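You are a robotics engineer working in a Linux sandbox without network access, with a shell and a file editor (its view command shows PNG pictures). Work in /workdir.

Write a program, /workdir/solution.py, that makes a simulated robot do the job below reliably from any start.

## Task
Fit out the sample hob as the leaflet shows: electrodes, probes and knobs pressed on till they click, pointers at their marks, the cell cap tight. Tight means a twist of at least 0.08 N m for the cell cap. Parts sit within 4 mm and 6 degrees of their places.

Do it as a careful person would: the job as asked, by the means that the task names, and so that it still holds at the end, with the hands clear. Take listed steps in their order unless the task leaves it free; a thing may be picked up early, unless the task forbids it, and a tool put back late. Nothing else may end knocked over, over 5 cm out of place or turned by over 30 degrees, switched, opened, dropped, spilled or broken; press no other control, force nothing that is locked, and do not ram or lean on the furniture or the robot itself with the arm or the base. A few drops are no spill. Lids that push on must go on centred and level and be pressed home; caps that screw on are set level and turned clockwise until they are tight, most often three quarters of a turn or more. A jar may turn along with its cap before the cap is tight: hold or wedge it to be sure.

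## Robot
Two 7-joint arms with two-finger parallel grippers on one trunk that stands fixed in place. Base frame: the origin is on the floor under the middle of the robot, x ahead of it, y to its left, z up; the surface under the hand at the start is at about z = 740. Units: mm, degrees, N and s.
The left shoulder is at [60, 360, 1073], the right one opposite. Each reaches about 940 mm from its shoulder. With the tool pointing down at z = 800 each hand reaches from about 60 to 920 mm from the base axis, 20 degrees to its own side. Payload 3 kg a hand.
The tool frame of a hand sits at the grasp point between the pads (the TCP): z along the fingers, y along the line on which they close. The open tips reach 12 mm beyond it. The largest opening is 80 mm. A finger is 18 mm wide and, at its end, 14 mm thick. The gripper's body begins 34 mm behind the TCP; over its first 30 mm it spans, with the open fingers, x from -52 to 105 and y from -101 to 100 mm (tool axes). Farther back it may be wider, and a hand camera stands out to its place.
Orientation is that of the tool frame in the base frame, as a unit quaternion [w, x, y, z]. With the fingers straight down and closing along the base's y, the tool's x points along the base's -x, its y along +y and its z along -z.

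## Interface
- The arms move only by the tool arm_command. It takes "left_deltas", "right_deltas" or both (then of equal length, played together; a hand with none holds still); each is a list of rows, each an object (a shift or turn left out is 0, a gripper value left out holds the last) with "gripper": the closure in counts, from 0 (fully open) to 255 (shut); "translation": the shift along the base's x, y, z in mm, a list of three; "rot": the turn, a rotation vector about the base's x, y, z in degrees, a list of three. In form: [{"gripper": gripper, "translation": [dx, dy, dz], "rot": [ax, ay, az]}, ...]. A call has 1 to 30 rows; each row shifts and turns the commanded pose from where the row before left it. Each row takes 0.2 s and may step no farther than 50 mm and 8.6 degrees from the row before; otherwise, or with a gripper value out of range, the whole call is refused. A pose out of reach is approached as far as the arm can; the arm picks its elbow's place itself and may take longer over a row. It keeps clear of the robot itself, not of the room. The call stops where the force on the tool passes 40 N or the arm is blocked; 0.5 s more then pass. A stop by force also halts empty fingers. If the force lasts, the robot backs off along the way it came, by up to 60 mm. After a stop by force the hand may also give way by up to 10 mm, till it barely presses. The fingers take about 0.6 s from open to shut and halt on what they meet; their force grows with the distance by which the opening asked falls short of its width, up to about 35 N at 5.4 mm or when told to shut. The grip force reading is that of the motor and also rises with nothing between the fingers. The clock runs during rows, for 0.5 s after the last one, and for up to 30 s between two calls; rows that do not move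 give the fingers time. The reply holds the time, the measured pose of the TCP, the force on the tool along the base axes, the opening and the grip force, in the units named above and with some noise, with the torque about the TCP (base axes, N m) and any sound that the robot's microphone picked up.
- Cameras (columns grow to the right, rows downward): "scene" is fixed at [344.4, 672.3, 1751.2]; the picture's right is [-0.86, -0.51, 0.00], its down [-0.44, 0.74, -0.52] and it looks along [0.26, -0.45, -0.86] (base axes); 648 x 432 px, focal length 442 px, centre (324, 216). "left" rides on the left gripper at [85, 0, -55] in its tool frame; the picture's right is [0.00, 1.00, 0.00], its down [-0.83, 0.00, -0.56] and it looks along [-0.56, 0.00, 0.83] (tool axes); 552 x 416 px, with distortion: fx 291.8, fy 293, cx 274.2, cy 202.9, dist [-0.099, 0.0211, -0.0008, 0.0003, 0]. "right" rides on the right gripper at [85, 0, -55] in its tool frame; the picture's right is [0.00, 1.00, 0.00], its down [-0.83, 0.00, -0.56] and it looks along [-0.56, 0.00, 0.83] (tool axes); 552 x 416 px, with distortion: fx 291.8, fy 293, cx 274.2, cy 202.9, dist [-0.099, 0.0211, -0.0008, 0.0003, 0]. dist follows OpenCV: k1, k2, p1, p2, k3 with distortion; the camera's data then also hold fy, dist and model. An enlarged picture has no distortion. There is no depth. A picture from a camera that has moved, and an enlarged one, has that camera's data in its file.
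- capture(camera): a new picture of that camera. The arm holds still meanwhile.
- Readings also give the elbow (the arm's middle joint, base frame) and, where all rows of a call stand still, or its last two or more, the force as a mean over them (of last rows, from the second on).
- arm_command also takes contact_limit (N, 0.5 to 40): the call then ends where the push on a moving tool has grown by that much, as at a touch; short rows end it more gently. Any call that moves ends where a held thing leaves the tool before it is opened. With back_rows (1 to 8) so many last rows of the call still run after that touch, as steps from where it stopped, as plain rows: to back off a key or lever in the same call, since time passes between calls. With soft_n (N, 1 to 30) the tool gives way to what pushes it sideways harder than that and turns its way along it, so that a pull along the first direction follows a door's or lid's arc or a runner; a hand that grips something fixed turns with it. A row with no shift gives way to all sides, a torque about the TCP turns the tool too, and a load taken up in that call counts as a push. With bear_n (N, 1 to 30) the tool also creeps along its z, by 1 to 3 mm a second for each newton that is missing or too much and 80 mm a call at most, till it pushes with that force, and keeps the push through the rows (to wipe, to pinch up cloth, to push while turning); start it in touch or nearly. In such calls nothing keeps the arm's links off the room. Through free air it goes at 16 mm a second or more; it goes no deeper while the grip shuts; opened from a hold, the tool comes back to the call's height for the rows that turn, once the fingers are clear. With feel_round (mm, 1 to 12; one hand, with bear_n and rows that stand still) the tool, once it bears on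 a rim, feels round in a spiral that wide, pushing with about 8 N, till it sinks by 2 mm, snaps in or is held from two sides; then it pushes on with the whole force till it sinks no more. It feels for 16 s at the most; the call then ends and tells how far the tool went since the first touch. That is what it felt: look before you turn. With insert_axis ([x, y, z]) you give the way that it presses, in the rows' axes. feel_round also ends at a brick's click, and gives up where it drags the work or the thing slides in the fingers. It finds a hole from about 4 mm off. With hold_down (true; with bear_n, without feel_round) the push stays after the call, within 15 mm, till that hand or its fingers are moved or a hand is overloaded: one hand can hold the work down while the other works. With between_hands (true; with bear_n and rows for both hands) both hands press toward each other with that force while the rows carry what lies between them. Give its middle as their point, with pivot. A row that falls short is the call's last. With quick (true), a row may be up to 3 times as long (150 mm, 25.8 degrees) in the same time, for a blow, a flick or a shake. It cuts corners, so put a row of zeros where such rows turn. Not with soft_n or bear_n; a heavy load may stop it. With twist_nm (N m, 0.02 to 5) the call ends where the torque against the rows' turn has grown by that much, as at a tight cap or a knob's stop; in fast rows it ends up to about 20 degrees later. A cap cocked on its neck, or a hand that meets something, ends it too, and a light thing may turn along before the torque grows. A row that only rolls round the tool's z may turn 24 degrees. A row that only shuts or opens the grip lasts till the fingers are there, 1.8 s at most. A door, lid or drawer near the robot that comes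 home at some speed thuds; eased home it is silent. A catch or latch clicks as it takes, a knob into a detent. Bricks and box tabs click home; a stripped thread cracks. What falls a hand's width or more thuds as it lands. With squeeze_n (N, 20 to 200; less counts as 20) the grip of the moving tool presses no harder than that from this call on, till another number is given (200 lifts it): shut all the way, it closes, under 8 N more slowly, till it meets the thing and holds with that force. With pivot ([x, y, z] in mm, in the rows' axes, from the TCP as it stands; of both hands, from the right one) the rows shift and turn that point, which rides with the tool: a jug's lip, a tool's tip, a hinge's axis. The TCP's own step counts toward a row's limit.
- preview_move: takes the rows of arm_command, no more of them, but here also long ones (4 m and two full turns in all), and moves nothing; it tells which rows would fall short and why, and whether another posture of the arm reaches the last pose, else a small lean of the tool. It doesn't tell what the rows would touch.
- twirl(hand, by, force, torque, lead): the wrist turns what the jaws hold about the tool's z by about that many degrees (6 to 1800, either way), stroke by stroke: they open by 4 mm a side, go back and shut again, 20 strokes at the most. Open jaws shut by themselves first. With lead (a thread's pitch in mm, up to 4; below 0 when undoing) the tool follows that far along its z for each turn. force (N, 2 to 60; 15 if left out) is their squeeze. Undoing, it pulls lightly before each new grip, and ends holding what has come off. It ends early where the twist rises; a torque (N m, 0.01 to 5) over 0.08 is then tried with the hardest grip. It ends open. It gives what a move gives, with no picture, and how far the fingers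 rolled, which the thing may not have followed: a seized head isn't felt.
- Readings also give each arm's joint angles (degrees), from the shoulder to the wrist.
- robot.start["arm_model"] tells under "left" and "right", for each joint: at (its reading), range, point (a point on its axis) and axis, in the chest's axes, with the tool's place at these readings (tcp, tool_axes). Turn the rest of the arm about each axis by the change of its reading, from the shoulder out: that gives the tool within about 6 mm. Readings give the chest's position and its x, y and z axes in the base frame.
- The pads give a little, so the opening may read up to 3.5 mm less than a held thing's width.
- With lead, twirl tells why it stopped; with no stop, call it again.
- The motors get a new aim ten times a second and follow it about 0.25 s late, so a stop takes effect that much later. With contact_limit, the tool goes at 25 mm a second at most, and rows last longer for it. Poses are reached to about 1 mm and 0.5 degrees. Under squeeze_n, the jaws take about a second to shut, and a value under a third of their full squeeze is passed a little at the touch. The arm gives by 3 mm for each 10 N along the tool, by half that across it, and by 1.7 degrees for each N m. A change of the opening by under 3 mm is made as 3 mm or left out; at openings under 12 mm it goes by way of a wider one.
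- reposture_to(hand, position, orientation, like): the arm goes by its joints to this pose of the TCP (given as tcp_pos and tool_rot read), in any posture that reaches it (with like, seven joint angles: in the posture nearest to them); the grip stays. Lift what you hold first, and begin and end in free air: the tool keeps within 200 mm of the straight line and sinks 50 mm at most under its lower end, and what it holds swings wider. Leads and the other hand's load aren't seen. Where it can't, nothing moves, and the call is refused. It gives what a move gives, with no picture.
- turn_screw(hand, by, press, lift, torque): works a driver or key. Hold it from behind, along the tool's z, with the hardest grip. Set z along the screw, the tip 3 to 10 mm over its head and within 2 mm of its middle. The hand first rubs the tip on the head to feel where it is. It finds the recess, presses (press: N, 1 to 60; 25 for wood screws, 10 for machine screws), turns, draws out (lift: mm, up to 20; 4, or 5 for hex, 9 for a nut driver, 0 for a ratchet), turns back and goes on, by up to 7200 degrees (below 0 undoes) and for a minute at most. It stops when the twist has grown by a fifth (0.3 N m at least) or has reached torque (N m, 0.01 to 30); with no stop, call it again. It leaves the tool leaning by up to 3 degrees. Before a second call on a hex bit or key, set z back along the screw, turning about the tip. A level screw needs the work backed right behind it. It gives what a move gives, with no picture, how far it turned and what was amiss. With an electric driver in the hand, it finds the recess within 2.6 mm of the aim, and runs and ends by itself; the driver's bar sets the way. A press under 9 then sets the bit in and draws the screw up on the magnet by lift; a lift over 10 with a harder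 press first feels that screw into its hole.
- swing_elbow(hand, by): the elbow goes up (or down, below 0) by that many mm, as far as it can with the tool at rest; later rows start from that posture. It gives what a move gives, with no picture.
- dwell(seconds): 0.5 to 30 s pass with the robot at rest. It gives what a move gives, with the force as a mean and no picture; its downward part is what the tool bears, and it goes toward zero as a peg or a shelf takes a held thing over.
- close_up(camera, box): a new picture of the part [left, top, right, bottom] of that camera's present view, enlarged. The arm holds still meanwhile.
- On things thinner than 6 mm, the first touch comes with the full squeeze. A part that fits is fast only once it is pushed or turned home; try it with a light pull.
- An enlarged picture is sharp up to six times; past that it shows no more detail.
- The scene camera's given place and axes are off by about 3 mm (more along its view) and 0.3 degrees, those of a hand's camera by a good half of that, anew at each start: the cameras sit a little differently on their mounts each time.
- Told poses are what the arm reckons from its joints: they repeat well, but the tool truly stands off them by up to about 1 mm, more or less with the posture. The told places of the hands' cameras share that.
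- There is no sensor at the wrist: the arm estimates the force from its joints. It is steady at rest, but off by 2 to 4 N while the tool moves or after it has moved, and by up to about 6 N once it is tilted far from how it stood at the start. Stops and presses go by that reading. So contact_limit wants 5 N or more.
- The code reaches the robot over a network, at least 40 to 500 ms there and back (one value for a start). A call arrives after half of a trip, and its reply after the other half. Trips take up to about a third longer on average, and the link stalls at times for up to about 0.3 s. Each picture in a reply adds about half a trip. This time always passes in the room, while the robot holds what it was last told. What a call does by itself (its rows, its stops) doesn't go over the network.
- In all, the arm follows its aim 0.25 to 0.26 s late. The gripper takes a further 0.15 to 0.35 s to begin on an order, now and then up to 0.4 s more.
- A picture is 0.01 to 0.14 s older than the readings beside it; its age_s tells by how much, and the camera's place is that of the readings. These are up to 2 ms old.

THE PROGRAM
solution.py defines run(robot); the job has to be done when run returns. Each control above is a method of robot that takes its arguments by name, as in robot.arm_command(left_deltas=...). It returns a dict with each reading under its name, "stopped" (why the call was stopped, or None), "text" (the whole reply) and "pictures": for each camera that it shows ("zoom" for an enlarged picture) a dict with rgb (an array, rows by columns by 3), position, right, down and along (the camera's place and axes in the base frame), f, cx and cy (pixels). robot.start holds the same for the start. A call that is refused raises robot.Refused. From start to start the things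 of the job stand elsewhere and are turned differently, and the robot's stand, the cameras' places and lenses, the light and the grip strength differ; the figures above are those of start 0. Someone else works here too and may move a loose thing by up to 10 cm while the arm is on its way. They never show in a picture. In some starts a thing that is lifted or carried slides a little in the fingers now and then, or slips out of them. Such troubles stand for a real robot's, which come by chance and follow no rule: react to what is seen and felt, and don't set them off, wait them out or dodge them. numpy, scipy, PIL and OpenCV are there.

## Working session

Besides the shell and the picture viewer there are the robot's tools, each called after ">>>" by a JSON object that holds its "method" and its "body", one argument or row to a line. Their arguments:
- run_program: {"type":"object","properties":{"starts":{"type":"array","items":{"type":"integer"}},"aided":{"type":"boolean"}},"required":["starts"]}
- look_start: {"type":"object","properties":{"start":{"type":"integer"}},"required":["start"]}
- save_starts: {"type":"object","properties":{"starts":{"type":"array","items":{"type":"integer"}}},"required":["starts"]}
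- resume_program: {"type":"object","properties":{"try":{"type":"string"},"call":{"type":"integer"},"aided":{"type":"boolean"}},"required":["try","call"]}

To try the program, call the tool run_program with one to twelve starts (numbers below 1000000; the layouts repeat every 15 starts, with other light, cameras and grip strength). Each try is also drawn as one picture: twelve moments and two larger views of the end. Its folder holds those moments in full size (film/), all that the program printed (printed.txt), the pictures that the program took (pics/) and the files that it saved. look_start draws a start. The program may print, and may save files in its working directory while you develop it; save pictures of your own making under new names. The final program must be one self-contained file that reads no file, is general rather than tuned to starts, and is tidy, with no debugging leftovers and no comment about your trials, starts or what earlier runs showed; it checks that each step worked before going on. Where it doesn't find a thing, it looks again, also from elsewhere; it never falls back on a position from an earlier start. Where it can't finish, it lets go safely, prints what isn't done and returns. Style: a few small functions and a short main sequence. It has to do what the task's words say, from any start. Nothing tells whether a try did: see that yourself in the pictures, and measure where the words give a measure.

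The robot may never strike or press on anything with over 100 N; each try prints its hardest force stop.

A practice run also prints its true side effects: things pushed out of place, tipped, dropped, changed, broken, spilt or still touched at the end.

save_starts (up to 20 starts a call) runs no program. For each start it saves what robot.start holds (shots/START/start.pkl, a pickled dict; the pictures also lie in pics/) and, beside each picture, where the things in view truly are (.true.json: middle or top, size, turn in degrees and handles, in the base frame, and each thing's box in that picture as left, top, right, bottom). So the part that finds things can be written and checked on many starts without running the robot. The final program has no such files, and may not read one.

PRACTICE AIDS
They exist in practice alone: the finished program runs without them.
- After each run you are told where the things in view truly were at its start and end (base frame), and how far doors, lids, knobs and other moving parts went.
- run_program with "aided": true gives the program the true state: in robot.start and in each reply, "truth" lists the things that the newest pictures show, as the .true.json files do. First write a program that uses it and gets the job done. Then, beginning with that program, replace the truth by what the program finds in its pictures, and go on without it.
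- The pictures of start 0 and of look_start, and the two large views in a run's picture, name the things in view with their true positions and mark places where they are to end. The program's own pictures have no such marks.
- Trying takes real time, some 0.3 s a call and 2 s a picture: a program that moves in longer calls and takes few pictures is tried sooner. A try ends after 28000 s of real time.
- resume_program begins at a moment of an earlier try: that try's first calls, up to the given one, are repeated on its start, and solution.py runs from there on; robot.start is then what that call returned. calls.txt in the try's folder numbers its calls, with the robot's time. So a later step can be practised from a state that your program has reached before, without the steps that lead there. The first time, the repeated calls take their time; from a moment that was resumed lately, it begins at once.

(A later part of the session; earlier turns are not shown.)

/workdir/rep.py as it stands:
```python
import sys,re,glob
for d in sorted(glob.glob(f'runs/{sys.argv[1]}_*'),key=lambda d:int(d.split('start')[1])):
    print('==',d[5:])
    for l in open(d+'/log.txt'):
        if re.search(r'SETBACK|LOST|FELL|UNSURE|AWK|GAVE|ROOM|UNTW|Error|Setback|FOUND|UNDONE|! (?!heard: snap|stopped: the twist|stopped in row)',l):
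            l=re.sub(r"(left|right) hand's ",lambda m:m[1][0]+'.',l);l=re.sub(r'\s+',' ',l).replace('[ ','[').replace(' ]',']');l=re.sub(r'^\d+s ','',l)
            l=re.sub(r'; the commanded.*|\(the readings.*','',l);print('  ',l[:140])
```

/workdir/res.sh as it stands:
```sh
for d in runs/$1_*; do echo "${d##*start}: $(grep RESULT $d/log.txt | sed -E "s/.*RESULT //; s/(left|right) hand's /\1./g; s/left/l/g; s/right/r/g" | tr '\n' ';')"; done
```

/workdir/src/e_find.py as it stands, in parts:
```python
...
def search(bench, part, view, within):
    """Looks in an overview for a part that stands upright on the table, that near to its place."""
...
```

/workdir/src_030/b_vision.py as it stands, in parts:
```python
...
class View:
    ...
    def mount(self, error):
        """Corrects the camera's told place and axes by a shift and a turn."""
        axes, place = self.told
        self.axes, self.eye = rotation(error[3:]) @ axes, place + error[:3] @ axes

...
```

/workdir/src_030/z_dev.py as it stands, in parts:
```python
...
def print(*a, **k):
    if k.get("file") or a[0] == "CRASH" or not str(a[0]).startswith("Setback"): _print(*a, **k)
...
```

>>> {"method": "run_program", "body": {
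  "starts": [76,77,78,79,80,81,82,83,84,85,86,87]
}}

```text
start 76: the program ran to its end; ended at 687 s after 372 calls; force stops 0; side effects: none; picture: runs/031_start76/film.png
truly, at the start (base frame, mm): drip pan middle [632.0, 445.0, 747.0], turned -93.0 degrees; burner crown middle [844.0, 590.0, 753.0], turned -70.0 degrees; flame ring middle [707.0, 625.0, 746.0], turned -88.0 degrees; centre cap middle [576.0, 262.0, 748.0], turned -59.0 degrees; pan support middle [830.0, 435.0, 769.0], turned -90.0 degrees; knob seal middle [610.0, 593.0, 743.0], turned -99.0 degrees; drip pan middle [679.0, -258.0, 747.0], turned -89.0 degrees; burner crown middle [846.0, -406.0, 753.0], turned -54.0 degrees; flame ring middle [688.0, -402.0, 746.0], turned -81.0 degrees; centre cap middle [568.0, -64.0, 748.0], turned -69.0 degrees; pan support middle [858.0, -228.0, 769.0], turned -100.0 degrees; knob seal middle [593.0, -411.0, 743.0], turned -96.0 degrees; igniter cell middle [588.0, 100.0, 769.0], turned -90.0 degrees; burner electrode middle [588.0, 195.0, 767.0], turned -90.0 degrees; flame probe middle [588.0, 150.0, 767.0], turned -90.0 degrees; pointer knob middle [569.0, 327.0, 751.0], turned -99.0 degrees
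truly, at the end (base frame, mm): drip pan middle [809.0, 222.0, 805.0], turned -94.0 degrees; burner crown middle [810.0, 223.0, 816.0], turned -70.0 degrees; flame ring middle [810.0, 224.0, 828.0], turned -88.0 degrees; centre cap middle [811.0, 222.0, 828.0], turned -59.0 degrees; pan support middle [810.0, 222.0, 827.0], turned -90.0 degrees; knob seal middle [686.0, 175.0, 801.0], turned -100.0 degrees; drip pan middle [811.0, -23.0, 805.0], turned -93.0 degrees; burner crown middle [810.0, -22.0, 816.0], turned -49.0 degrees; flame ring middle [810.0, -22.0, 828.0], turned -105.0 degrees; centre cap middle [810.0, -22.0, 828.0], turned -69.0 degrees; pan support middle [810.0, -23.0, 827.0], turned -91.0 degrees; knob seal middle [684.0, 25.0, 801.0], turned -97.0 degrees; igniter cell middle [685.0, 99.0, 797.0], turned 100.0 degrees; burner electrode middle [831.0, 222.0, 822.0], turned -90.0 degrees; flame probe middle [789.0, 222.0, 822.0], turned -100.0 degrees; pointer knob middle [685.0, 175.0, 817.0], turned -90.0 degrees
The hob is fitted out.

start 77: the program ran to its end; ended at 936 s after 446 calls; force stops 0; side effects: none; picture: runs/031_start77/film.png
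truly, at the start (base frame, mm): drip pan middle [641.0, 436.0, 747.0], turned -86.0 degrees; burner crown middle [865.0, 623.0, 753.0], turned -120.0 degrees; flame ring middle [702.0, 585.0, 746.0], turned -76.0 degrees; centre cap middle [597.0, 275.0, 748.0], turned -122.0 degrees; pan support middle [830.0, 422.0, 769.0], turned -88.0 degrees; knob seal middle [568.0, 552.0, 743.0], turned -82.0 degrees; drip pan middle [648.0, -247.0, 747.0], turned -81.0 degrees; burner crown middle [872.0, -410.0, 753.0], turned -103.0 degrees; flame ring middle [708.0, -410.0, 746.0], turned -92.0 degrees; centre cap middle [561.0, -73.0, 748.0], turned -69.0 degrees; pan support middle [844.0, -233.0, 769.0], turned -96.0 degrees; knob seal middle [597.0, -373.0, 743.0], turned -53.0 degrees; igniter cell middle [588.0, 100.0, 769.0], turned -90.0 degrees; burner electrode middle [588.0, 195.0, 767.0], turned -90.0 degrees; flame probe middle [588.0, 150.0, 767.0], turned -90.0 degrees; pointer knob middle [588.0, 328.0, 751.0], turned -90.0 degrees
truly, at the end (base frame, mm): drip pan middle [811.0, 222.0, 805.0], turned -86.0 degrees; burner crown middle [810.0, 222.0, 816.0], turned -120.0 degrees; flame ring middle [811.0, 221.0, 828.0], turned -76.0 degrees; centre cap middle [810.0, 222.0, 828.0], turned -122.0 degrees; pan support middle [812.0, 223.0, 827.0], turned -90.0 degrees; knob seal middle [685.0, 175.0, 801.0], turned -82.0 degrees; drip pan middle [810.0, -23.0, 805.0], turned -99.0 degrees; burner crown middle [809.0, -22.0, 816.0], turned -98.0 degrees; flame ring middle [809.0, -23.0, 828.0], turned -113.0 degrees; centre cap middle [810.0, -22.0, 828.0], turned -92.0 degrees; pan support middle [811.0, -24.0, 827.0], turned -89.0 degrees; knob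 seal middle [685.0, 25.0, 801.0], turned -54.0 degrees; igniter cell middle [684.0, 100.0, 797.0], turned 90.0 degrees; burner electrode middle [831.0, 222.0, 822.0], turned -90.0 degrees; flame probe middle [789.0, 222.0, 822.0], turned -90.0 degrees; pointer knob middle [685.0, 175.0, 817.0], turned -90.0 degrees
The hob is fitted out.

start 78: the program ran to its end; ended at 737 s after 371 calls; force stops 0; side effects: none; picture: runs/031_start78/film.png
truly, at the start (base frame, mm): drip pan middle [623.0, 443.0, 747.0], turned -100.0 degrees; burner crown middle [902.0, 621.0, 753.0], turned -60.0 degrees; flame ring middle [689.0, 624.0, 746.0], turned -82.0 degrees; centre cap middle [599.0, 277.0, 748.0], turned -100.0 degrees; pan support middle [821.0, 427.0, 769.0], turned -89.0 degrees; knob seal middle [569.0, 588.0, 743.0], turned -78.0 degrees; drip pan middle [624.0, -245.0, 747.0], turned -100.0 degrees; burner crown middle [874.0, -424.0, 753.0], turned -78.0 degrees; flame ring middle [704.0, -410.0, 746.0], turned -109.0 degrees; centre cap middle [602.0, -60.0, 748.0], turned -72.0 degrees; pan support middle [845.0, -231.0, 769.0], turned -91.0 degrees; knob seal middle [588.0, -375.0, 743.0], turned -54.0 degrees; igniter cell middle [588.0, 100.0, 769.0], turned -90.0 degrees; burner electrode middle [588.0, 195.0, 767.0], turned -90.0 degrees; flame probe middle [588.0, 150.0, 767.0], turned -90.0 degrees; pointer knob middle [594.0, 328.0, 751.0], turned -90.0 degrees
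truly, at the end (base frame, mm): drip pan middle [810.0, 223.0, 805.0], turned -96.0 degrees; burner crown middle [811.0, 221.0, 816.0], turned -60.0 degrees; flame ring middle [811.0, 222.0, 828.0], turned -87.0 degrees; centre cap middle [810.0, 222.0, 828.0], turned -100.0 degrees; pan support middle [811.0, 224.0, 827.0], turned -90.0 degrees; knob seal middle [685.0, 175.0, 801.0], turned -77.0 degrees; drip pan middle [810.0, -23.0, 805.0], turned -116.0 degrees; burner crown middle [811.0, -22.0, 816.0], turned -78.0 degrees; flame ring middle [810.0, -22.0, 828.0], turned -141.0 degrees; centre cap middle [811.0, -22.0, 828.0], turned -76.0 degrees; pan support middle [808.0, -24.0, 827.0], turned -90.0 degrees; knob seal middle [685.0, 25.0, 801.0], turned -54.0 degrees; igniter cell middle [685.0, 101.0, 797.0], turned 100.0 degrees; burner electrode middle [831.0, 222.0, 822.0], turned -90.0 degrees; flame probe middle [789.0, 222.0, 822.0], turned -100.0 degrees; pointer knob middle [685.0, 175.0, 817.0], turned -90.0 degrees
The hob is fitted out.

start 79: the program ran to its end; ended at 688 s after 380 calls; force stops 0; side effects: none; picture: runs/031_start79/film.png
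truly, at the start (base frame, mm): drip pan middle [614.0, 432.0, 747.0], turned -92.0 degrees; burner crown middle [862.0, 616.0, 753.0], turned -66.0 degrees; flame ring middle [702.0, 589.0, 746.0], turned -99.0 degrees; centre cap middle [562.0, 260.0, 748.0], turned -69.0 degrees; pan support middle [818.0, 436.0, 769.0], turned -92.0 degrees; knob seal middle [593.0, 611.0, 743.0], turned -121.0 degrees; drip pan middle [651.0, -248.0, 747.0], turned -98.0 degrees; burner crown middle [832.0, -393.0, 753.0], turned -83.0 degrees; flame ring middle [706.0, -417.0, 746.0], turned -79.0 degrees; centre cap middle [564.0, -59.0, 748.0], turned -82.0 degrees; pan support middle [846.0, -237.0, 769.0], turned -84.0 degrees; knob seal middle [586.0, -409.0, 743.0], turned -84.0 degrees; igniter cell middle [588.0, 100.0, 769.0], turned -90.0 degrees; burner electrode middle [588.0, 195.0, 767.0], turned -90.0 degrees; flame probe middle [588.0, 150.0, 767.0], turned -90.0 degrees; pointer knob middle [593.0, 316.0, 751.0], turned -99.0 degrees
truly, at the end (base frame, mm): drip pan middle [810.0, 223.0, 805.0], turned -94.0 degrees; burner crown middle [811.0, 222.0, 816.0], turned -70.0 degrees; flame ring middle [810.0, 223.0, 828.0], turned -100.0 degrees; centre cap middle [811.0, 222.0, 828.0], turned -69.0 degrees; pan support middle [810.0, 222.0, 827.0], turned -90.0 degrees; knob seal middle [685.0, 175.0, 801.0], turned -113.0 degrees; drip pan middle [809.0, -23.0, 805.0], turned -130.0 degrees; burner crown middle [811.0, -22.0, 816.0], turned -4.0 degrees; flame ring middle [811.0, -22.0, 828.0], turned -105.0 degrees; centre cap middle [810.0, -21.0, 828.0], turned -82.0 degrees; pan support middle [810.0, -23.0, 827.0], turned -90.0 degrees; knob seal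 middle [684.0, 25.0, 801.0], turned -83.0 degrees; igniter cell middle [684.0, 100.0, 797.0], turned 80.0 degrees; burner electrode middle [832.0, 222.0, 822.0], turned -91.0 degrees; flame probe middle [789.0, 222.0, 822.0], turned -90.0 degrees; pointer knob middle [685.0, 175.0, 817.0], turned -90.0 degrees
The hob is fitted out.

start 80: the program ran to its end; ended at 869 s after 424 calls; force stops 0; side effects: none; picture: runs/031_start80/film.png
truly, at the start (base frame, mm): drip pan middle [634.0, 437.0, 747.0], turned -90.0 degrees; burner crown middle [827.0, 621.0, 753.0], turned -100.0 degrees; flame ring middle [688.0, 600.0, 746.0], turned -108.0 degrees; centre cap middle [555.0, 258.0, 748.0], turned -78.0 degrees; pan support middle [830.0, 435.0, 769.0], turned -90.0 degrees; knob seal middle [587.0, 560.0, 743.0], turned -107.0 degrees; drip pan middle [628.0, -234.0, 747.0], turned -88.0 degrees; burner crown middle [890.0, -400.0, 753.0], turned -82.0 degrees; flame ring middle [711.0, -429.0, 746.0], turned -95.0 degrees; centre cap middle [586.0, -66.0, 748.0], turned -91.0 degrees; pan support middle [826.0, -225.0, 769.0], turned -97.0 degrees; knob seal middle [592.0, -397.0, 743.0], turned -88.0 degrees; igniter cell middle [588.0, 100.0, 769.0], turned -90.0 degrees; burner electrode middle [588.0, 195.0, 767.0], turned -90.0 degrees; flame probe middle [588.0, 150.0, 767.0], turned -90.0 degrees; pointer knob middle [611.0, 305.0, 751.0], turned -99.0 degrees
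truly, at the end (base frame, mm): drip pan middle [811.0, 222.0, 805.0], turned -93.0 degrees; burner crown middle [811.0, 222.0, 816.0], turned -100.0 degrees; flame ring middle [811.0, 221.0, 828.0], turned -116.0 degrees; centre cap middle [810.0, 222.0, 828.0], turned -77.0 degrees; pan support middle [811.0, 222.0, 827.0], turned -90.0 degrees; knob seal middle [686.0, 175.0, 801.0], turned -112.0 degrees; drip pan middle [811.0, -23.0, 805.0], turned -105.0 degrees; burner crown middle [810.0, -22.0, 816.0], turned -81.0 degrees; flame ring middle [810.0, -22.0, 828.0], turned -133.0 degrees; centre cap middle [811.0, -22.0, 828.0], turned -95.0 degrees; pan support middle [811.0, -23.0, 827.0], turned -89.0 degrees; knob seal middle [685.0, 25.0, 801.0], turned -87.0 degrees; burner electrode middle [832.0, 222.0, 822.0], turned -90.0 degrees; flame probe middle [789.0, 222.0, 822.0], turned -101.0 degrees; pointer knob middle [685.0, 175.0, 817.0], turned -89.0 degrees; burner electrode middle [831.0, -22.0, 822.0], turned -85.0 degrees
The hob is fitted out.

start 81: the program ran to its end; ended at 760 s after 390 calls; force stops 0; side effects: none; picture: runs/031_start81/film.png
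truly, at the start (base frame, mm): drip pan middle [635.0, 454.0, 747.0], turned -88.0 degrees; burner crown middle [833.0, 626.0, 753.0], turned -124.0 degrees; flame ring middle [713.0, 629.0, 746.0], turned -91.0 degrees; centre cap middle [612.0, 277.0, 748.0], turned -80.0 degrees; pan support middle [827.0, 432.0, 769.0], turned -92.0 degrees; knob seal middle [616.0, 587.0, 743.0], turned -64.0 degrees; drip pan middle [676.0, -243.0, 747.0], turned -99.0 degrees; burner crown middle [835.0, -402.0, 753.0], turned -83.0 degrees; flame ring middle [706.0, -406.0, 746.0], turned -77.0 degrees; centre cap middle [559.0, -76.0, 748.0], turned -85.0 degrees; pan support middle [863.0, -247.0, 769.0], turned -94.0 degrees; knob seal middle [592.0, -391.0, 743.0], turned -70.0 degrees; igniter cell middle [588.0, 100.0, 769.0], turned -90.0 degrees; burner electrode middle [588.0, 195.0, 767.0], turned -90.0 degrees; flame probe middle [588.0, 150.0, 767.0], turned -90.0 degrees; pointer knob middle [608.0, 343.0, 751.0], turned -69.0 degrees
truly, at the end (base frame, mm): drip pan middle [810.0, 223.0, 805.0], turned -90.0 degrees; burner crown middle [810.0, 222.0, 816.0], turned -124.0 degrees; flame ring middle [811.0, 221.0, 828.0], turned -121.0 degrees; centre cap middle [810.0, 222.0, 828.0], turned -80.0 degrees; pan support middle [810.0, 222.0, 827.0], turned -90.0 degrees; knob seal middle [686.0, 175.0, 801.0], turned -67.0 degrees; drip pan middle [811.0, -23.0, 805.0], turned -133.0 degrees; burner crown middle [811.0, -22.0, 816.0], turned -78.0 degrees; flame ring middle [810.0, -22.0, 828.0], turned -103.0 degrees; centre cap middle [811.0, -22.0, 828.0], turned -75.0 degrees; pan support middle [811.0, -23.0, 827.0], turned -90.0 degrees; knob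 seal middle [686.0, 24.0, 801.0], turned -7.0 degrees; igniter cell middle [686.0, 100.0, 797.0], turned 90.0 degrees; burner electrode middle [832.0, 222.0, 822.0], turned -90.0 degrees; flame probe middle [789.0, 222.0, 822.0], turned -90.0 degrees; pointer knob middle [685.0, 175.0, 817.0], turned -91.0 degrees
The hob is fitted out.

start 82: the program ran to its end; ended at 1435 s after 626 calls; force stops 0; side effects: none; picture: runs/031_start82/film.png
truly, at the start (base frame, mm): drip pan middle [615.0, 436.0, 747.0], turned -90.0 degrees; burner crown middle [850.0, 614.0, 753.0], turned -57.0 degrees; flame ring middle [707.0, 597.0, 746.0], turned -91.0 degrees; centre cap middle [608.0, 265.0, 748.0], turned -61.0 degrees; pan support middle [817.0, 440.0, 769.0], turned -89.0 degrees; knob seal middle [562.0, 569.0, 743.0], turned -95.0 degrees; drip pan middle [653.0, -255.0, 747.0], turned -87.0 degrees; burner crown middle [917.0, -399.0, 753.0], turned -64.0 degrees; flame ring middle [700.0, -421.0, 746.0], turned -104.0 degrees; centre cap middle [575.0, -76.0, 748.0], turned -99.0 degrees; pan support middle [835.0, -232.0, 769.0], turned -92.0 degrees; knob seal middle [582.0, -401.0, 743.0], turned -78.0 degrees; igniter cell middle [588.0, 100.0, 769.0], turned -90.0 degrees; burner electrode middle [588.0, 195.0, 767.0], turned -90.0 degrees; flame probe middle [588.0, 150.0, 767.0], turned -90.0 degrees; pointer knob middle [603.0, 325.0, 751.0], turned -79.0 degrees
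truly, at the end (base frame, mm): drip pan middle [809.0, 222.0, 805.0], turned -93.0 degrees; burner crown middle [810.0, 222.0, 816.0], turned -58.0 degrees; flame ring middle [810.0, 223.0, 828.0], turned -92.0 degrees; centre cap middle [811.0, 222.0, 828.0], turned -62.0 degrees; pan support middle [809.0, 221.0, 827.0], turned -90.0 degrees; knob seal middle [686.0, 175.0, 801.0], turned -95.0 degrees; drip pan middle [810.0, -23.0, 805.0], turned -106.0 degrees; burner crown middle [811.0, -22.0, 816.0], turned -64.0 degrees; flame ring middle [811.0, -22.0, 828.0], turned -127.0 degrees; centre cap middle [811.0, -22.0, 828.0], turned -93.0 degrees; pan support middle [810.0, -24.0, 827.0], turned -91.0 degrees; knob seal middle [685.0, 25.0, 801.0], turned -77.0 degrees; igniter cell middle [685.0, 100.0, 797.0], turned 100.0 degrees; burner electrode middle [832.0, 222.0, 822.0], turned -90.0 degrees; flame probe middle [789.0, 222.0, 822.0], turned -99.0 degrees; pointer knob middle [685.0, 175.0, 817.0], turned -91.0 degrees
The hob is fitted out.

start 83: the program ran to its end; ended at 699 s after 387 calls; force stops 0; side effects: none; picture: runs/031_start83/film.png
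truly, at the start (base frame, mm): drip pan middle [638.0, 447.0, 747.0], turned -99.0 degrees; burner crown middle [846.0, 604.0, 753.0], turned -104.0 degrees; flame ring middle [693.0, 596.0, 746.0], turned -98.0 degrees; centre cap middle [566.0, 258.0, 748.0], turned -89.0 degrees; pan support middle [827.0, 435.0, 769.0], turned -91.0 degrees; knob seal middle [573.0, 608.0, 743.0], turned -89.0 degrees; drip pan middle [627.0, -235.0, 747.0], turned -90.0 degrees; burner crown middle [868.0, -407.0, 753.0], turned -112.0 degrees; flame ring middle [689.0, -371.0, 746.0], turned -94.0 degrees; centre cap middle [596.0, -61.0, 748.0], turned -92.0 degrees; pan support middle [918.0, -238.0, 769.0], turned -88.0 degrees; knob seal middle [593.0, -363.0, 743.0], turned -98.0 degrees; igniter cell middle [588.0, 100.0, 769.0], turned -90.0 degrees; burner electrode middle [588.0, 195.0, 767.0], turned -90.0 degrees; flame probe middle [588.0, 150.0, 767.0], turned -90.0 degrees; pointer knob middle [578.0, 329.0, 751.0], turned -105.0 degrees
truly, at the end (base frame, mm): drip pan middle [810.0, 223.0, 805.0], turned -95.0 degrees; burner crown middle [811.0, 222.0, 816.0], turned -105.0 degrees; flame ring middle [811.0, 223.0, 828.0], turned -98.0 degrees; centre cap middle [810.0, 222.0, 828.0], turned -89.0 degrees; pan support middle [811.0, 224.0, 827.0], turned -90.0 degrees; knob seal middle [685.0, 176.0, 801.0], turned -90.0 degrees; drip pan middle [810.0, -22.0, 805.0], turned -87.0 degrees; burner crown middle [810.0, -22.0, 816.0], turned -105.0 degrees; flame ring middle [810.0, -22.0, 828.0], turned -127.0 degrees; centre cap middle [810.0, -22.0, 828.0], turned -103.0 degrees; pan support middle [810.0, -23.0, 827.0], turned -91.0 degrees; knob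 seal middle [685.0, 25.0, 801.0], turned -100.0 degrees; igniter cell middle [686.0, 100.0, 797.0], turned 73.0 degrees; burner electrode middle [832.0, 222.0, 822.0], turned -90.0 degrees; flame probe middle [789.0, 222.0, 822.0], turned -100.0 degrees; pointer knob middle [685.0, 175.0, 817.0], turned -90.0 degrees
The hob is fitted out.

start 84: the program ran to its end; ended at 745 s after 435 calls; force stops 0; side effects: none; picture: runs/031_start84/film.png
truly, at the start (base frame, mm): drip pan middle [621.0, 454.0, 747.0], turned -95.0 degrees; burner crown middle [861.0, 562.0, 753.0], turned -89.0 degrees; flame ring middle [694.0, 610.0, 746.0], turned -84.0 degrees; centre cap middle [568.0, 275.0, 748.0], turned -86.0 degrees; pan support middle [831.0, 424.0, 769.0], turned -90.0 degrees; knob seal middle [577.0, 581.0, 743.0], turned -89.0 degrees; drip pan middle [634.0, -248.0, 747.0], turned -77.0 degrees; burner crown middle [842.0, -408.0, 753.0], turned -64.0 degrees; flame ring middle [701.0, -419.0, 746.0], turned -79.0 degrees; centre cap middle [610.0, -59.0, 748.0], turned -71.0 degrees; pan support middle [861.0, -241.0, 769.0], turned -87.0 degrees; knob seal middle [595.0, -371.0, 743.0], turned -90.0 degrees; igniter cell middle [588.0, 100.0, 769.0], turned -90.0 degrees; burner electrode middle [588.0, 195.0, 767.0], turned -90.0 degrees; flame probe middle [588.0, 150.0, 767.0], turned -90.0 degrees; pointer knob middle [607.0, 332.0, 751.0], turned -87.0 degrees
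truly, at the end (base frame, mm): drip pan middle [811.0, 222.0, 805.0], turned -95.0 degrees; burner crown middle [811.0, 222.0, 816.0], turned -89.0 degrees; flame ring middle [811.0, 223.0, 828.0], turned -85.0 degrees; centre cap middle [811.0, 222.0, 828.0], turned -86.0 degrees; pan support middle [811.0, 222.0, 827.0], turned -90.0 degrees; knob seal middle [686.0, 175.0, 801.0], turned -90.0 degrees; drip pan middle [810.0, -22.0, 805.0], turned -94.0 degrees; burner crown middle [811.0, -22.0, 816.0], turned -59.0 degrees; flame ring middle [810.0, -23.0, 828.0], turned -110.0 degrees; centre cap middle [810.0, -22.0, 828.0], turned -71.0 degrees; pan support middle [810.0, -23.0, 827.0], turned -90.0 degrees; knob seal middle [684.0, 25.0, 801.0], turned -91.0 degrees; igniter cell middle [685.0, 101.0, 797.0], turned 100.0 degrees; burner electrode middle [832.0, 222.0, 822.0], turned -90.0 degrees; flame probe middle [789.0, 222.0, 822.0], turned -100.0 degrees; pointer knob middle [685.0, 175.0, 817.0], turned -90.0 degrees
The hob is fitted out.

start 85: the program ran to its end; ended at 1131 s after 508 calls; force stops 0; side effects: none; picture: runs/031_start85/film.png
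truly, at the start (base frame, mm): drip pan middle [642.0, 450.0, 747.0], turned -87.0 degrees; burner crown middle [854.0, 636.0, 753.0], turned -79.0 degrees; flame ring middle [703.0, 594.0, 746.0], turned -101.0 degrees; centre cap middle [614.0, 260.0, 748.0], turned -87.0 degrees; pan support middle [835.0, 416.0, 769.0], turned -91.0 degrees; knob seal middle [613.0, 571.0, 743.0], turned -87.0 degrees; drip pan middle [678.0, -242.0, 747.0], turned -87.0 degrees; burner crown middle [884.0, -430.0, 753.0], turned -76.0 degrees; flame ring middle [690.0, -384.0, 746.0], turned -97.0 degrees; centre cap middle [561.0, -58.0, 748.0], turned -118.0 degrees; pan support middle [859.0, -239.0, 769.0], turned -80.0 degrees; knob seal middle [587.0, -418.0, 743.0], turned -96.0 degrees; igniter cell middle [588.0, 100.0, 769.0], turned -90.0 degrees; burner electrode middle [588.0, 195.0, 767.0], turned -90.0 degrees; flame probe middle [588.0, 150.0, 767.0], turned -90.0 degrees; pointer knob middle [554.0, 299.0, 751.0], turned -90.0 degrees
truly, at the end (base frame, mm): drip pan middle [809.0, 221.0, 805.0], turned -88.0 degrees; burner crown middle [810.0, 222.0, 816.0], turned -79.0 degrees; flame ring middle [810.0, 222.0, 828.0], turned -100.0 degrees; centre cap middle [810.0, 222.0, 828.0], turned -83.0 degrees; pan support middle [810.0, 221.0, 827.0], turned -90.0 degrees; knob seal middle [685.0, 175.0, 801.0], turned -87.0 degrees; drip pan middle [810.0, -23.0, 805.0], turned -89.0 degrees; burner crown middle [811.0, -21.0, 816.0], turned -78.0 degrees; flame ring middle [811.0, -22.0, 828.0], turned -135.0 degrees; centre cap middle [811.0, -22.0, 828.0], turned -118.0 degrees; pan support middle [809.0, -23.0, 827.0], turned -90.0 degrees; knob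 seal middle [685.0, 25.0, 801.0], turned -96.0 degrees; igniter cell middle [685.0, 100.0, 797.0], turned 100.0 degrees; burner electrode middle [832.0, 222.0, 822.0], turned -90.0 degrees; flame probe middle [789.0, 222.0, 822.0], turned -101.0 degrees; pointer knob middle [685.0, 175.0, 817.0], turned -89.0 degrees
The hob is fitted out.

start 86: the program ran to its end; ended at 745 s after 394 calls; force stops 0; side effects: none; picture: runs/031_start86/film.png
truly, at the start (base frame, mm): drip pan middle [643.0, 436.0, 747.0], turned -90.0 degrees; burner crown middle [822.0, 599.0, 753.0], turned -100.0 degrees; flame ring middle [685.0, 585.0, 746.0], turned -100.0 degrees; centre cap middle [582.0, 271.0, 748.0], turned -82.0 degrees; pan support middle [825.0, 428.0, 769.0], turned -96.0 degrees; knob seal middle [590.0, 590.0, 743.0], turned -110.0 degrees; drip pan middle [625.0, -249.0, 747.0], turned -83.0 degrees; burner crown middle [844.0, -395.0, 753.0], turned -91.0 degrees; flame ring middle [687.0, -404.0, 746.0], turned -93.0 degrees; centre cap middle [553.0, -61.0, 748.0], turned -84.0 degrees; pan support middle [823.0, -227.0, 769.0], turned -85.0 degrees; knob seal middle [585.0, -414.0, 743.0], turned -72.0 degrees; igniter cell middle [588.0, 100.0, 769.0], turned -90.0 degrees; burner electrode middle [588.0, 195.0, 767.0], turned -90.0 degrees; flame probe middle [588.0, 150.0, 767.0], turned -90.0 degrees; pointer knob middle [605.0, 323.0, 751.0], turned -96.0 degrees
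truly, at the end (base frame, mm): drip pan middle [810.0, 221.0, 805.0], turned -93.0 degrees; burner crown middle [811.0, 221.0, 816.0], turned -101.0 degrees; flame ring middle [810.0, 221.0, 828.0], turned -68.0 degrees; centre cap middle [811.0, 221.0, 828.0], turned -82.0 degrees; pan support middle [811.0, 222.0, 827.0], turned -90.0 degrees; knob seal middle [686.0, 175.0, 801.0], turned -113.0 degrees; drip pan middle [811.0, -23.0, 805.0], turned -99.0 degrees; burner crown middle [809.0, -21.0, 816.0], turned -87.0 degrees; flame ring middle [810.0, -22.0, 828.0], turned -118.0 degrees; centre cap middle [810.0, -22.0, 828.0], turned -85.0 degrees; pan support middle [811.0, -24.0, 827.0], turned -90.0 degrees; knob seal middle [686.0, 25.0, 801.0], turned -97.0 degrees; igniter cell middle [685.0, 100.0, 797.0], turned 100.0 degrees; burner electrode middle [832.0, 222.0, 822.0], turned -101.0 degrees; flame probe middle [789.0, 222.0, 822.0], turned -96.0 degrees; pointer knob middle [685.0, 175.0, 817.0], turned -90.0 degrees
The hob is fitted out.

start 87: the program ran to its end; ended at 744 s after 421 calls; force stops 0; side effects: none; picture: runs/031_start87/film.png
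truly, at the start (base frame, mm): drip pan middle [645.0, 430.0, 747.0], turned -90.0 degrees; burner crown middle [868.0, 605.0, 753.0], turned -95.0 degrees; flame ring middle [696.0, 619.0, 746.0], turned -109.0 degrees; centre cap middle [565.0, 259.0, 748.0], turned -75.0 degrees; pan support middle [819.0, 428.0, 769.0], turned -86.0 degrees; knob seal middle [571.0, 559.0, 743.0], turned -84.0 degrees; drip pan middle [645.0, -230.0, 747.0], turned -90.0 degrees; burner crown middle [835.0, -404.0, 753.0], turned -113.0 degrees; flame ring middle [709.0, -376.0, 746.0], turned -102.0 degrees; centre cap middle [604.0, -76.0, 748.0], turned -106.0 degrees; pan support middle [870.0, -230.0, 769.0], turned -79.0 degrees; knob seal middle [580.0, -408.0, 743.0], turned -96.0 degrees; igniter cell middle [588.0, 100.0, 769.0], turned -90.0 degrees; burner electrode middle [588.0, 195.0, 767.0], turned -90.0 degrees; flame probe middle [588.0, 150.0, 767.0], turned -90.0 degrees; pointer knob middle [583.0, 315.0, 751.0], turned -90.0 degrees
truly, at the end (base frame, mm): drip pan middle [809.0, 222.0, 805.0], turned -93.0 degrees; burner crown middle [810.0, 222.0, 816.0], turned -94.0 degrees; flame ring middle [809.0, 223.0, 828.0], turned -129.0 degrees; centre cap middle [810.0, 222.0, 828.0], turned -74.0 degrees; pan support middle [810.0, 222.0, 827.0], turned -90.0 degrees; knob seal middle [686.0, 176.0, 801.0], turned -82.0 degrees; drip pan middle [810.0, -24.0, 805.0], turned -123.0 degrees; burner crown middle [811.0, -23.0, 816.0], turned -108.0 degrees; flame ring middle [810.0, -22.0, 828.0], turned -124.0 degrees; centre cap middle [810.0, -22.0, 828.0], turned -110.0 degrees; pan support middle [810.0, -24.0, 827.0], turned 0.0 degrees; knob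 seal middle [684.0, 24.0, 801.0], turned -97.0 degrees; igniter cell middle [686.0, 100.0, 797.0], turned 100.0 degrees; burner electrode middle [832.0, 222.0, 822.0], turned -100.0 degrees; flame probe middle [789.0, 222.0, 822.0], turned -96.0 degrees; pointer knob middle [685.0, 175.0, 817.0], turned -89.0 degrees
The hob is fitted out.
```

```bash
cd /workdir && rm -rf src_031 && cp -r src src_031 && python rep.py 031 | grep -v "fingers rolled\|strokes" | cut -c1-135
```

```text
== 031_start76
== 031_start77
   c130 p27 SETBACK r.centre cap the fingers didn't close on the r.centre cap 
   c177 p41 SETBACK r.centre cap the r.centre cap doesn't go in 
   c217 p49 ROOM l.centre cap 60.99 ["l.knob"] [np.float64(3.5081856323823812)] 
== 031_start78
== 031_start79
   c187 p41 SETBACK r.crown stopped in row 2 (right hand): the held thing left the tool
   c191 p41 FELL r.crown [832.7 -390.2 758.5] 
== 031_start80
   c232 p53 SETBACK l.pan support stopped in row 8 (left hand): the held thing left the tool
   c233 p53 FELL l.pan support [812.4 224.7 862.2] 
   c370 p87 SETBACK l.knob the fingers didn't close on the l.knob 
   c397 p96 SETBACK l.knob the l.knob doesn't go in 
== 031_start81
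   c318 p73 ! heard: thud 
   c318 p73 SETBACK r.knob seal stopped in row 6 (right hand): the held thing left the tool
   c322 p73 FELL r.knob seal [629.8 -233.5 836.9] 
== 031_start82
   c133 p18 SETBACK r.flame probe the r.flame probe doesn't go in 
   c145 p19 SETBACK r.flame probe can't measure the r.flame probe 
   c462 p91 SETBACK r.knob the r.knob doesn't go in 
   c502 p99 SETBACK r.knob the r.knob doesn't go in 
   c542 p107 SETBACK r.knob the r.knob doesn't go in 
   c582 p115 SETBACK r.knob the r.knob doesn't go in 
== 031_start83
   c103 p20 SETBACK r.drip pan the r.drip pan isn't where it was 
== 031_start84
   c344 p80 SETBACK l.knob seal the l.knob seal doesn't go in 
== 031_start85
   c144 p21 SETBACK r.flame probe the r.flame probe doesn't go in 
   c156 p22 SETBACK r.flame probe can't measure the r.flame probe 
   c276 p46 SETBACK l.centre cap stopped in row 2 (left hand): the held thing left the tool
   c277 p46 FELL l.centre cap [614.4 259.7 760.4] 
== 031_start86
   c214 p48 SETBACK l.flame ring the fingers didn't close on the l.flame ring 
== 031_start87
   c334 p77 SETBACK l.knob seal the l.knob seal doesn't go in 
```

```bash
cd /workdir && for d in runs/031_*; do echo -n "${d#runs/031_} "; grep -c "heard: snap" $d/log.txt | tr '\n' ' '; grep "TWIRL" $d/log.txt | sed 's/.*TWIRL//; s/  */ /g' | cut -c1-95 | tr '\n' ' '; grep "SEAT.*\(cell cap\|right hand's knob \[\)" $d/log.txt | sed "s/.*SEAT [a-z]* hand's //; s/  */ /g; s/\[.*\] .* \[/[/" | tr '\n' ' '; echo; done; ls runs/031_start80 | grep -v "^v[0-9]"
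```

```text
start76 6  [ 684.8 99.8 827.1 -128.9 0. -0.1] the twist at the wrist rose to the torque asked for cell cap [ 0.3 0.3 -0. ] 0.15 0.77 0 cell cap [ 0.7 0.5 -0. ] 0.93 0.68 0 knob [-0.2 0.2 -0.1] 0.11 0.78 0 
start77 6  [ 685.8 100.9 826.9 -131.3 -0.5 0. ] the twist at the wrist rose to the torque asked for cell cap [ 0.3 -0.6 0.3] 0.17 0.75 0 cell cap [ 0.4 -0. -0. ] 1.08 0.71 0 knob [-0.3 0.4 0.1] 0.12 0.79 0 
start78 6  [ 685.1 100.8 828. -129.9 -0.8 0. ] the twist at the wrist rose to the torque asked for cell cap [ 0.6 -0.1 0. ] 0.17 0.75 0 cell cap [ 0.3 0.2 -0.3] 0.24 0.74 0 knob [-0. 0.1 -0.1] 0.2 0.73 0 
start79 6  [ 684.8 99.6 827.1 -132.8 0.7 0.4] the twist at the wrist rose to the torque asked for cell cap [0.3 0.4 0.1] 0.33 0.73 0 cell cap [ 0.1 0.3 -0.1] 0.2 0.74 0 knob [-0.2 -0.2 0.2] 0.16 0.8 0 
start80 6  [ 684.6 99.7 826.2 -131.1 -0.7 0.7] the twist at the wrist rose to the torque asked for cell cap [0.5 0.3 0.1] 0.19 0.74 0 cell cap [ 0.5 0.6 -0.2] 0.65 0.68 0 knob [-0.6 0.2 -0. ] 0.28 0.85 0 
start81 6  [ 684.9 100.4 825.4 -129.8 0.3 -0.1] the twist at the wrist rose to the torque asked for cell cap [-0.2 0.5 0.2] 0.14 0.77 0 cell cap [-0.3 0. -0.2] 0.24 0.72 0 knob [ 0.3 0.2 -0.1] 0.13 0.82 0 
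start82 6  [ 684.7 99.3 827.6 -129.8 0.7 0.2] the twist at the wrist rose to the torque asked for cell cap [0.7 0.3 0.2] 0.61 0.74 0 cell cap [ 0.5 0.5 -0.2] 0.14 0.74 0 knob [ 0.5 -0.1 0.1] 0.17 0.77 0 
start83 6  [ 685.3 100.3 826.6 -131. -0.2 0.2] the twist at the wrist rose to the torque asked for cell cap [ 0.2 -0.2 0.2] 0.17 0.79 0 cell cap [ 0.7 -0.1 -0.2] 0.79 0.75 0 knob [-0.1 -0. 0. ] 0.17 0.77 0 
start84 6  [ 684.4 99.2 827.8 -128. 0.7 0.7] the twist at the wrist rose to the torque asked for cell cap [-0.3 0.5 -0.4] 0.21 0.66 0 cell cap [-0.7 0.5 0.1] 0.81 0.6 0 knob [ 0.6 0.1 -0. ] 0.17 0.78 0 
start85 6  [ 685.4 99.5 828. -131.5 -1. 0. ] the twist at the wrist rose to the torque asked for cell cap [-0.2 -0.2 -0.1] 0.15 0.75 0 cell cap [ 0.3 -0.1 -0.2] 0.74 0.71 0 knob [ 0.2 -0.3 0. ] 0.13 0.8 0 
start86 6  [ 684.5 99.1 827.6 -130.7 0.1 -0.3] the twist at the wrist rose to the torque asked for cell cap [-0.1 0.2 0.1] 0.11 0.74 0 cell cap [-0.1 0.5 -0.1] 0.44 0.75 0 knob [ 0. -0. -0.2] 0.09 0.77 0 
start87 6  [ 684.8 99.9 827.5 -139.3 0.5 -0.2] the twist at the wrist rose to the torque asked for cell cap [-0.2 0.5 0.4] 0.1 0.73 0 cell cap [-0.8 0.7 0. ] 0.27 0.76 0 knob [ 0.1 -0.1 0. ] 0.14 0.8 0 
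calls.txt
film
film.png
fits.pkl
log.txt
moves.txt
pics
printed.txt
solution.py
```

```bash
cd /workdir && sq() { sed -E "s/(left|right) hand's //g; s/  +/ /g; s/\[ /[/g; s/ \]/]/g; s/^[0-9]+s //" | cut -c1-125; }; grep "hand's cell " runs/031_start80/log.txt | grep -v cap | sq; echo; grep "right hand's knob" runs/031_start82/log.txt | grep -v seal | sq | head -24; grep -n "PRESS" runs/031_start82/log.txt | tail -4 | sq
```

```text
c31 p12 LOC cell [0.4 1.4 -0.] 0.57
c31 p12 PLAN cell [588.4 100. 744.] 0.0 [588.4 100. 796. 0. 0. 0.] 26 left
c49 p15 DOWN cell 0.2 entry 16.0 [0.6 -0.2 0.2 -0.2 -0. 0.1] [0.9 0.6 -1.4]
c286 p69 LOC cell [-0.7 0. -0.] 0.74
c286 p69 PLAN cell [587.7 100. 744.] 0.01 [587.7 100. 796. -105. 0. 0.] 26 left
c293 p69 DOWN cell 0.1 entry 38.0 [0.5 -0.5 0.1 0. 0. -0.] [1.9 -0.4 0.3]

c433 p84 LOC knob [1.8 -2.1 0.] 0.84
c433 p84 PLAN knob [613.5 -138.5 739.6] 0.17 [613.5 -138.5 757.1 36.5 0. 0.] 48 right
c437 p85 HELD knob [-4.2 1.3 1.5] [-2.8 -6.5 -0.2] 0.49 open 35.1 26.3
c440 p86 HELD knob [1.8 0.6 -0.5] [-2. 2.6 -0.4] 0.44 open 35.1 26.8
c442 p86 DOWN knob 12.19 entry 14.0 [0.4 0.5 12.2 0.2 0.2 0.1] [-0.2 -0.3 0.5]
c444 p87 HELD knob [-0. 0. -0.] [-0.4 0.4 -0.1] 0.48 open 35.1 26.8
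c446 p87 DOWN knob 12.2 entry 14.0 [0.3 0.2 12.2 0. 0.1 0.5] [-0.8 -1. -1.]
c448 p88 HELD knob [0.1 0.2 0.1] [-0.7 0.5 -0.1] 0.49 open 35.1 26.7
c450 p88 DOWN knob 12.4 entry 14.0 [-0.2 -0.2 12.4 -0. -0.3 -0.] [0.4 -0.4 1.8]
c452 p89 HELD knob [2.3 0.2 -0.7] [0.1 0.8 -0.] 0.4 open 35.1 27.0
c454 p89 DOWN knob 12.2 entry 14.0 [-0.7 -0.5 12.2 -0. -0. -0.] [-0.5 -0.9 0.2]
c456 p90 HELD knob [2.6 0.5 -0.6] [-1.3 2.1 -0.3] 0.39 open 35.1 27.3
c458 p90 DOWN knob 12.1 entry 14.0 [0. -0.2 12.1 -0.1 0.1 -0.] [-1.9 0.6 0.6]
c460 p91 HELD knob [1.5 0.2 -0.6] [-0.8 1.4 -0.2] 0.46 open 35.1 27.1
c462 p91 DOWN knob 10.34 entry 14.0 [0.9 1.4 10.3 0. 0.4 0.1] [-1.4 0.9 1.4]
c462 p91 SETBACK knob the knob doesn't go in
c467 p91 ASIDE knob [610. -220. 739.6] 0.23 -> 0 0.0 [609.2 -220.9 757.7 31.7 -1.2 -6.3]
c473 p92 LOC knob [-1.3 0.8 0.] 0.84
c473 p92 PLAN knob [608.7 -219.2 739.6] 0.25 [608.7 -219.2 757.1 32. 0. 0.] 48 right
c477 p93 HELD knob [-2.4 1.5 0.6] [-4.3 -5.5 -0.3] 0.42 open 35.1 26.9
c480 p94 HELD knob [-3.7 1.4 1.1] [-4.1 -5.3 -0.3] 0.48 open 35.1 27.4
c482 p94 DOWN knob 12.43 entry 14.0 [0.2 0.5 12.4 0.2 -0.2 -0.1] [-1.3 0.2 0.7]
c484 p95 HELD knob [0.7 0.3 -0.6] [-0.3 0.7 -0.1] 0.38 open 35.1 26.7
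c486 p95 DOWN knob 12.23 entry 14.0 [0.3 0.8 12.2 0.2 0. 0.] [-0.2 0.2 0.4]
85:626s c198 p28 PRESS [789.4 -21.6 835. 180.6 10.3 -0.5] [1.9 -2.8 0.4] True
90:650s c210 p29 PRESS [830.4 -22.2 837. 184.9 20. 1.5] [-0.6 -3.6 1.3] True
251:1393s c603 p118 PRESS [686.3 25.4 820.8 43.4 0.6 0.4] [-0.3 -0.1 1.4] True
259:1425s c620 p122 PRESS [684.1 174.7 821.9 -195.7 0.4 -0.2] [0.2 -2.4 2.8] True
```

```bash
cd /workdir && cat show.py | head -20; python show.py 031_start82 84 85 86 93 116 117 c=3 s=.8; grep "right hand's knob" runs/031_start82/log.txt | grep -v seal | sed -E "s/(left|right) hand's //g; s/  +/ /g; s/\[ /[/g; s/ \]/]/g; s/^[0-9]+s //" | cut -c1-110 | tail -7
```

```text
from off import *
a=sys.argv[1:];o=dict(x.split('=') for x in a if '=' in x);ims=[]
for x in a:
    if '=' in x: continue
    if '_' in x: run=x;F=FITS(run) if glob.glob(f'runs/{run}/fits.pkl') else [];continue
    n=int(x);its=[(SH[f['shape']],f['place'],f['axes']) for f in F if n in f['views']] if int(o.get('m',1)) else []
    ims.append(draw(V(run,n),its[-1:],float(o.get('s',.8)),run.split('start')[1]+':'+x))
montage(ims,int(o.get('c',3)),'m.png')
c587 p115 ASIDE knob [610. -220. 739.6] 0.07 -> 0 0.0 [609.7 -220.7 759.2 36. -4.9 -6.3]
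c593 p116 LOC knob [-2.1 0.4 0.] 0.81
c593 p116 PLAN knob [607.9 -219.6 739.6] 0.25 [607.9 -219.6 757.1 35.6 0. 0.] 48 right
c597 p117 HELD knob [-3.1 1.5 0.9] [-3.3 -6.3 -0.2] 0.44 open 35.1 27.0
c600 p118 HELD knob [-0.5 1.8 -0.6] [-0.3 0.1 0.] 0.88 open 35.1 27.2
c602 p118 DOWN knob 1.57 entry 14.0 [0.7 -0.2 1.6 0.2 -0.4 0.1] [1.2 0.4 1.4]
c607 p119 SEAT knob [0.6 -0.1 -0.] 0.76 [0.5 -0.1 0.1] 0.17 0.77 0
```

View /workdir/m.png

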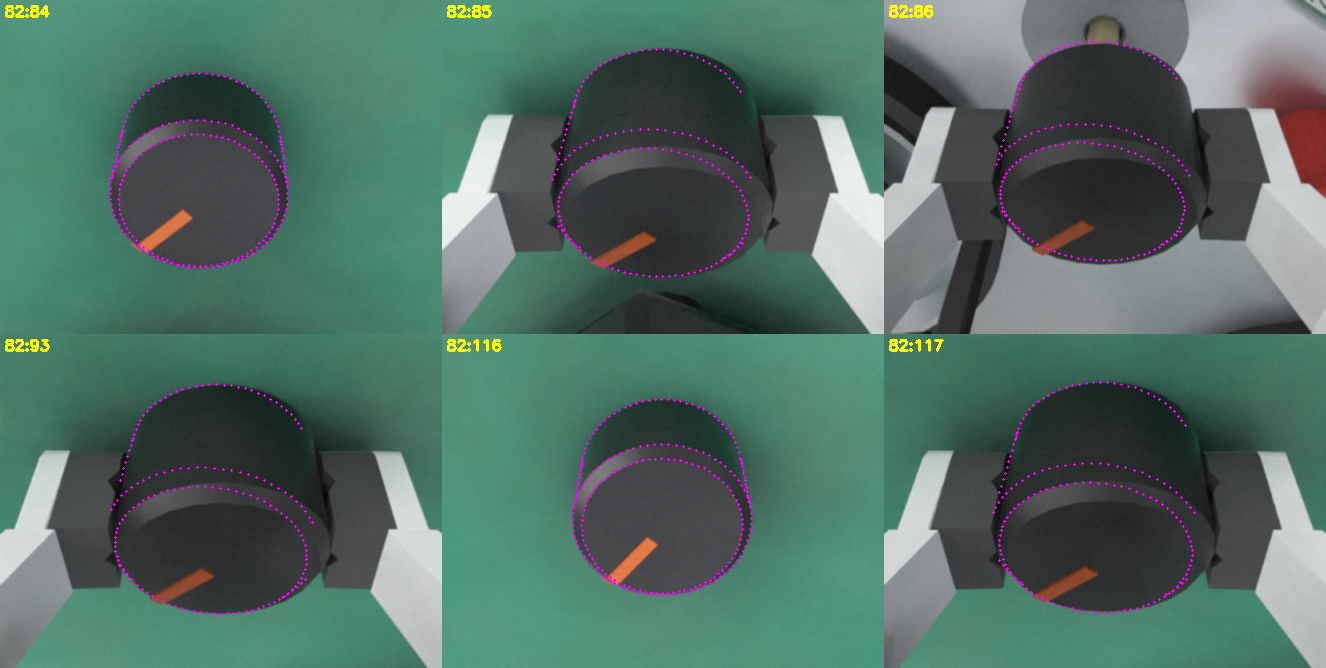

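```bash
cd /workdir && cat > t36.py <<'EOF'
import re,glob,numpy as np
for d in sorted(glob.glob('runs/03[01]_*')):
    out={'left':[],'right':[]};first=False;mount=[]
    for l in open(d+'/log.txt'):
        if ' PLAN ' in l: first=True
        m=re.search(r"FIT burner \[.*?\] (\[.*?\])",l)
        if m and any(eval(m[1])): mount.append(np.round(eval(m[1])[:3],1).tolist())
        m=re.search(r"HELD (\w+) hand's (centre cap|crown|knob seal|knob|cell cap) \[(.*?)\] \[.*?\] (\S+)",l)
        if m and first:
            first=False;out[m[1]].append(f"{float(m[3].split()[1]):+.1f}"+('!' if float(m[4])<.56 else ''))
    print(d[14:],'R',*mount[0],'|',*out['right'][:5],'  L',*mount[1],'|',*out['left'][:6])
EOF
python t36.py
```

```text
64 R -0.4 -0.3 3.2 | -1.0 -1.4 +0.8 +0.7   L 2.6 -0.0 1.5 | +0.1 -0.2 -0.8 +0.1 -0.2
65 R 0.9 -0.1 -1.0 | +0.7 +1.0 +0.1 -0.2 +1.5   L -1.2 -0.1 -1.8 | -0.2 +0.2 +0.1 +0.3 -0.6! +0.3
66 R 0.0 -2.8 1.0 | -1.9 -1.3 +0.5 +0.2!   L 0.6 1.7 -1.0 | +0.3! -0.0 -0.2 -0.2 -0.1
67 R -0.4 1.2 0.0 | -1.7 +0.6 +0.5 +1.1   L 0.2 -0.6 3.1 | -0.1! +0.0 -0.2 -0.0 -0.2!
68 R -0.7 0.2 -2.5 | +0.5 +1.1 -0.6 -0.9   L -0.5 0.6 -1.9 | +0.2 +0.1 -0.4 -0.1 +0.1
69 R 1.2 0.2 -0.0 | +1.4 +1.1 -1.2 -1.0   L -0.4 0.6 2.9 | -0.1 -0.1 -0.1 +0.1 -0.3
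70 R -0.5 -0.3 -3.8 | -2.2 -1.8 +1.3 +1.6   L -1.9 -1.2 2.3 | -0.1 -0.0 -0.1 +0.2 +0.4
71 R -0.5 -1.9 -2.0 | -0.1 -0.6 -0.5 -0.4   L 0.0 -0.7 0.1 | +0.0 -0.2 -0.1 -0.3 +0.3!
72 R -0.0 -1.0 -0.3 |   L 0.3 0.8 0.1 |
73 R -0.1 1.7 1.1 | -1.7 -1.5 +0.7 +0.9   L 1.7 0.6 3.0 | +0.2 +0.1 -0.2 -0.3 +0.5!
74 R 0.1 -1.4 0.4 | +1.4   L 0.4 -0.4 3.1 |
75 R -0.2 -1.2 -0.2 | -1.3 -0.4 +1.7 +1.5   L -0.3 -0.2 2.6 | +0.4 +0.1 +0.3 +0.2 +0.1
76 R 0.5 -1.3 -1.9 | -1.1 -0.6 +1.5 +1.8   L -0.6 -0.3 -1.0 | +0.1 +0.3 +0.1 +0.1 +0.1
77 R -0.2 0.9 0.0 | +0.0! -1.0 +0.9 -1.1 -0.8   L 1.3 0.9 -0.6 | +0.2 +0.7! +0.3 -0.8 -0.1 +0.2
78 R -0.2 -1.0 3.1 | -1.8 -0.3 +1.4 +1.8   L -0.5 -1.5 1.1 | +0.1 +0.4 +0.3 +0.2 +0.4
79 R 1.1 1.4 -1.7 | -0.4 -1.9 -0.6 +0.5 +0.5   L -1.3 -0.6 0.2 | -0.4 -0.3 -0.3 -0.6 -0.3
80 R 1.4 0.5 0.9 | +2.7! +1.5 -2.0 -2.2   L 0.3 -0.3 0.9 | -0.2 +0.2 +0.2 -0.0 +0.3 -0.1
81 R -0.3 -0.2 -3.5 | -0.7 -0.5 -0.8 -1.3 +0.7!   L -0.4 0.2 -3.6 | +0.1! -0.1 -0.4 -0.0 -0.3
82 R -0.3 0.3 0.1 | -2.3! +0.4! +1.8 +1.3! +1.5!   L 0.2 -0.0 1.2 | +0.2! -0.1 +0.2 -0.2 -0.1!
83 R -0.9 0.1 0.4 | -1.4! -1.7 -0.9 -1.7   L -0.1 1.2 0.2 | +0.2 +0.1 -0.2 +0.1 +0.1
84 R 1.3 -1.8 -4.1 | +1.6 +1.8 -2.1 -1.8   L -1.6 1.7 1.1 | -0.5 -0.3 -0.6 -0.2 +0.1 -0.3
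85 R 0.3 -0.7 -1.1 | -1.6 -1.6! +1.9 +1.1!   L 0.3 0.8 -6.6 | +0.1 +0.2! -0.3 +0.4 -0.3 -0.4
86 R -0.7 1.1 3.1 | +1.0 +1.4 +0.3 -0.4   L -1.0 0.4 0.3 | -0.2 +0.1 +0.5 -0.0 -0.0!
87 R 2.0 0.2 0.7 | +1.2 +0.3 -1.4 -1.2   L -0.0 0.3 -0.2 | +0.1 -0.1 -0.2 -0.4 -0.3 -0.5
```

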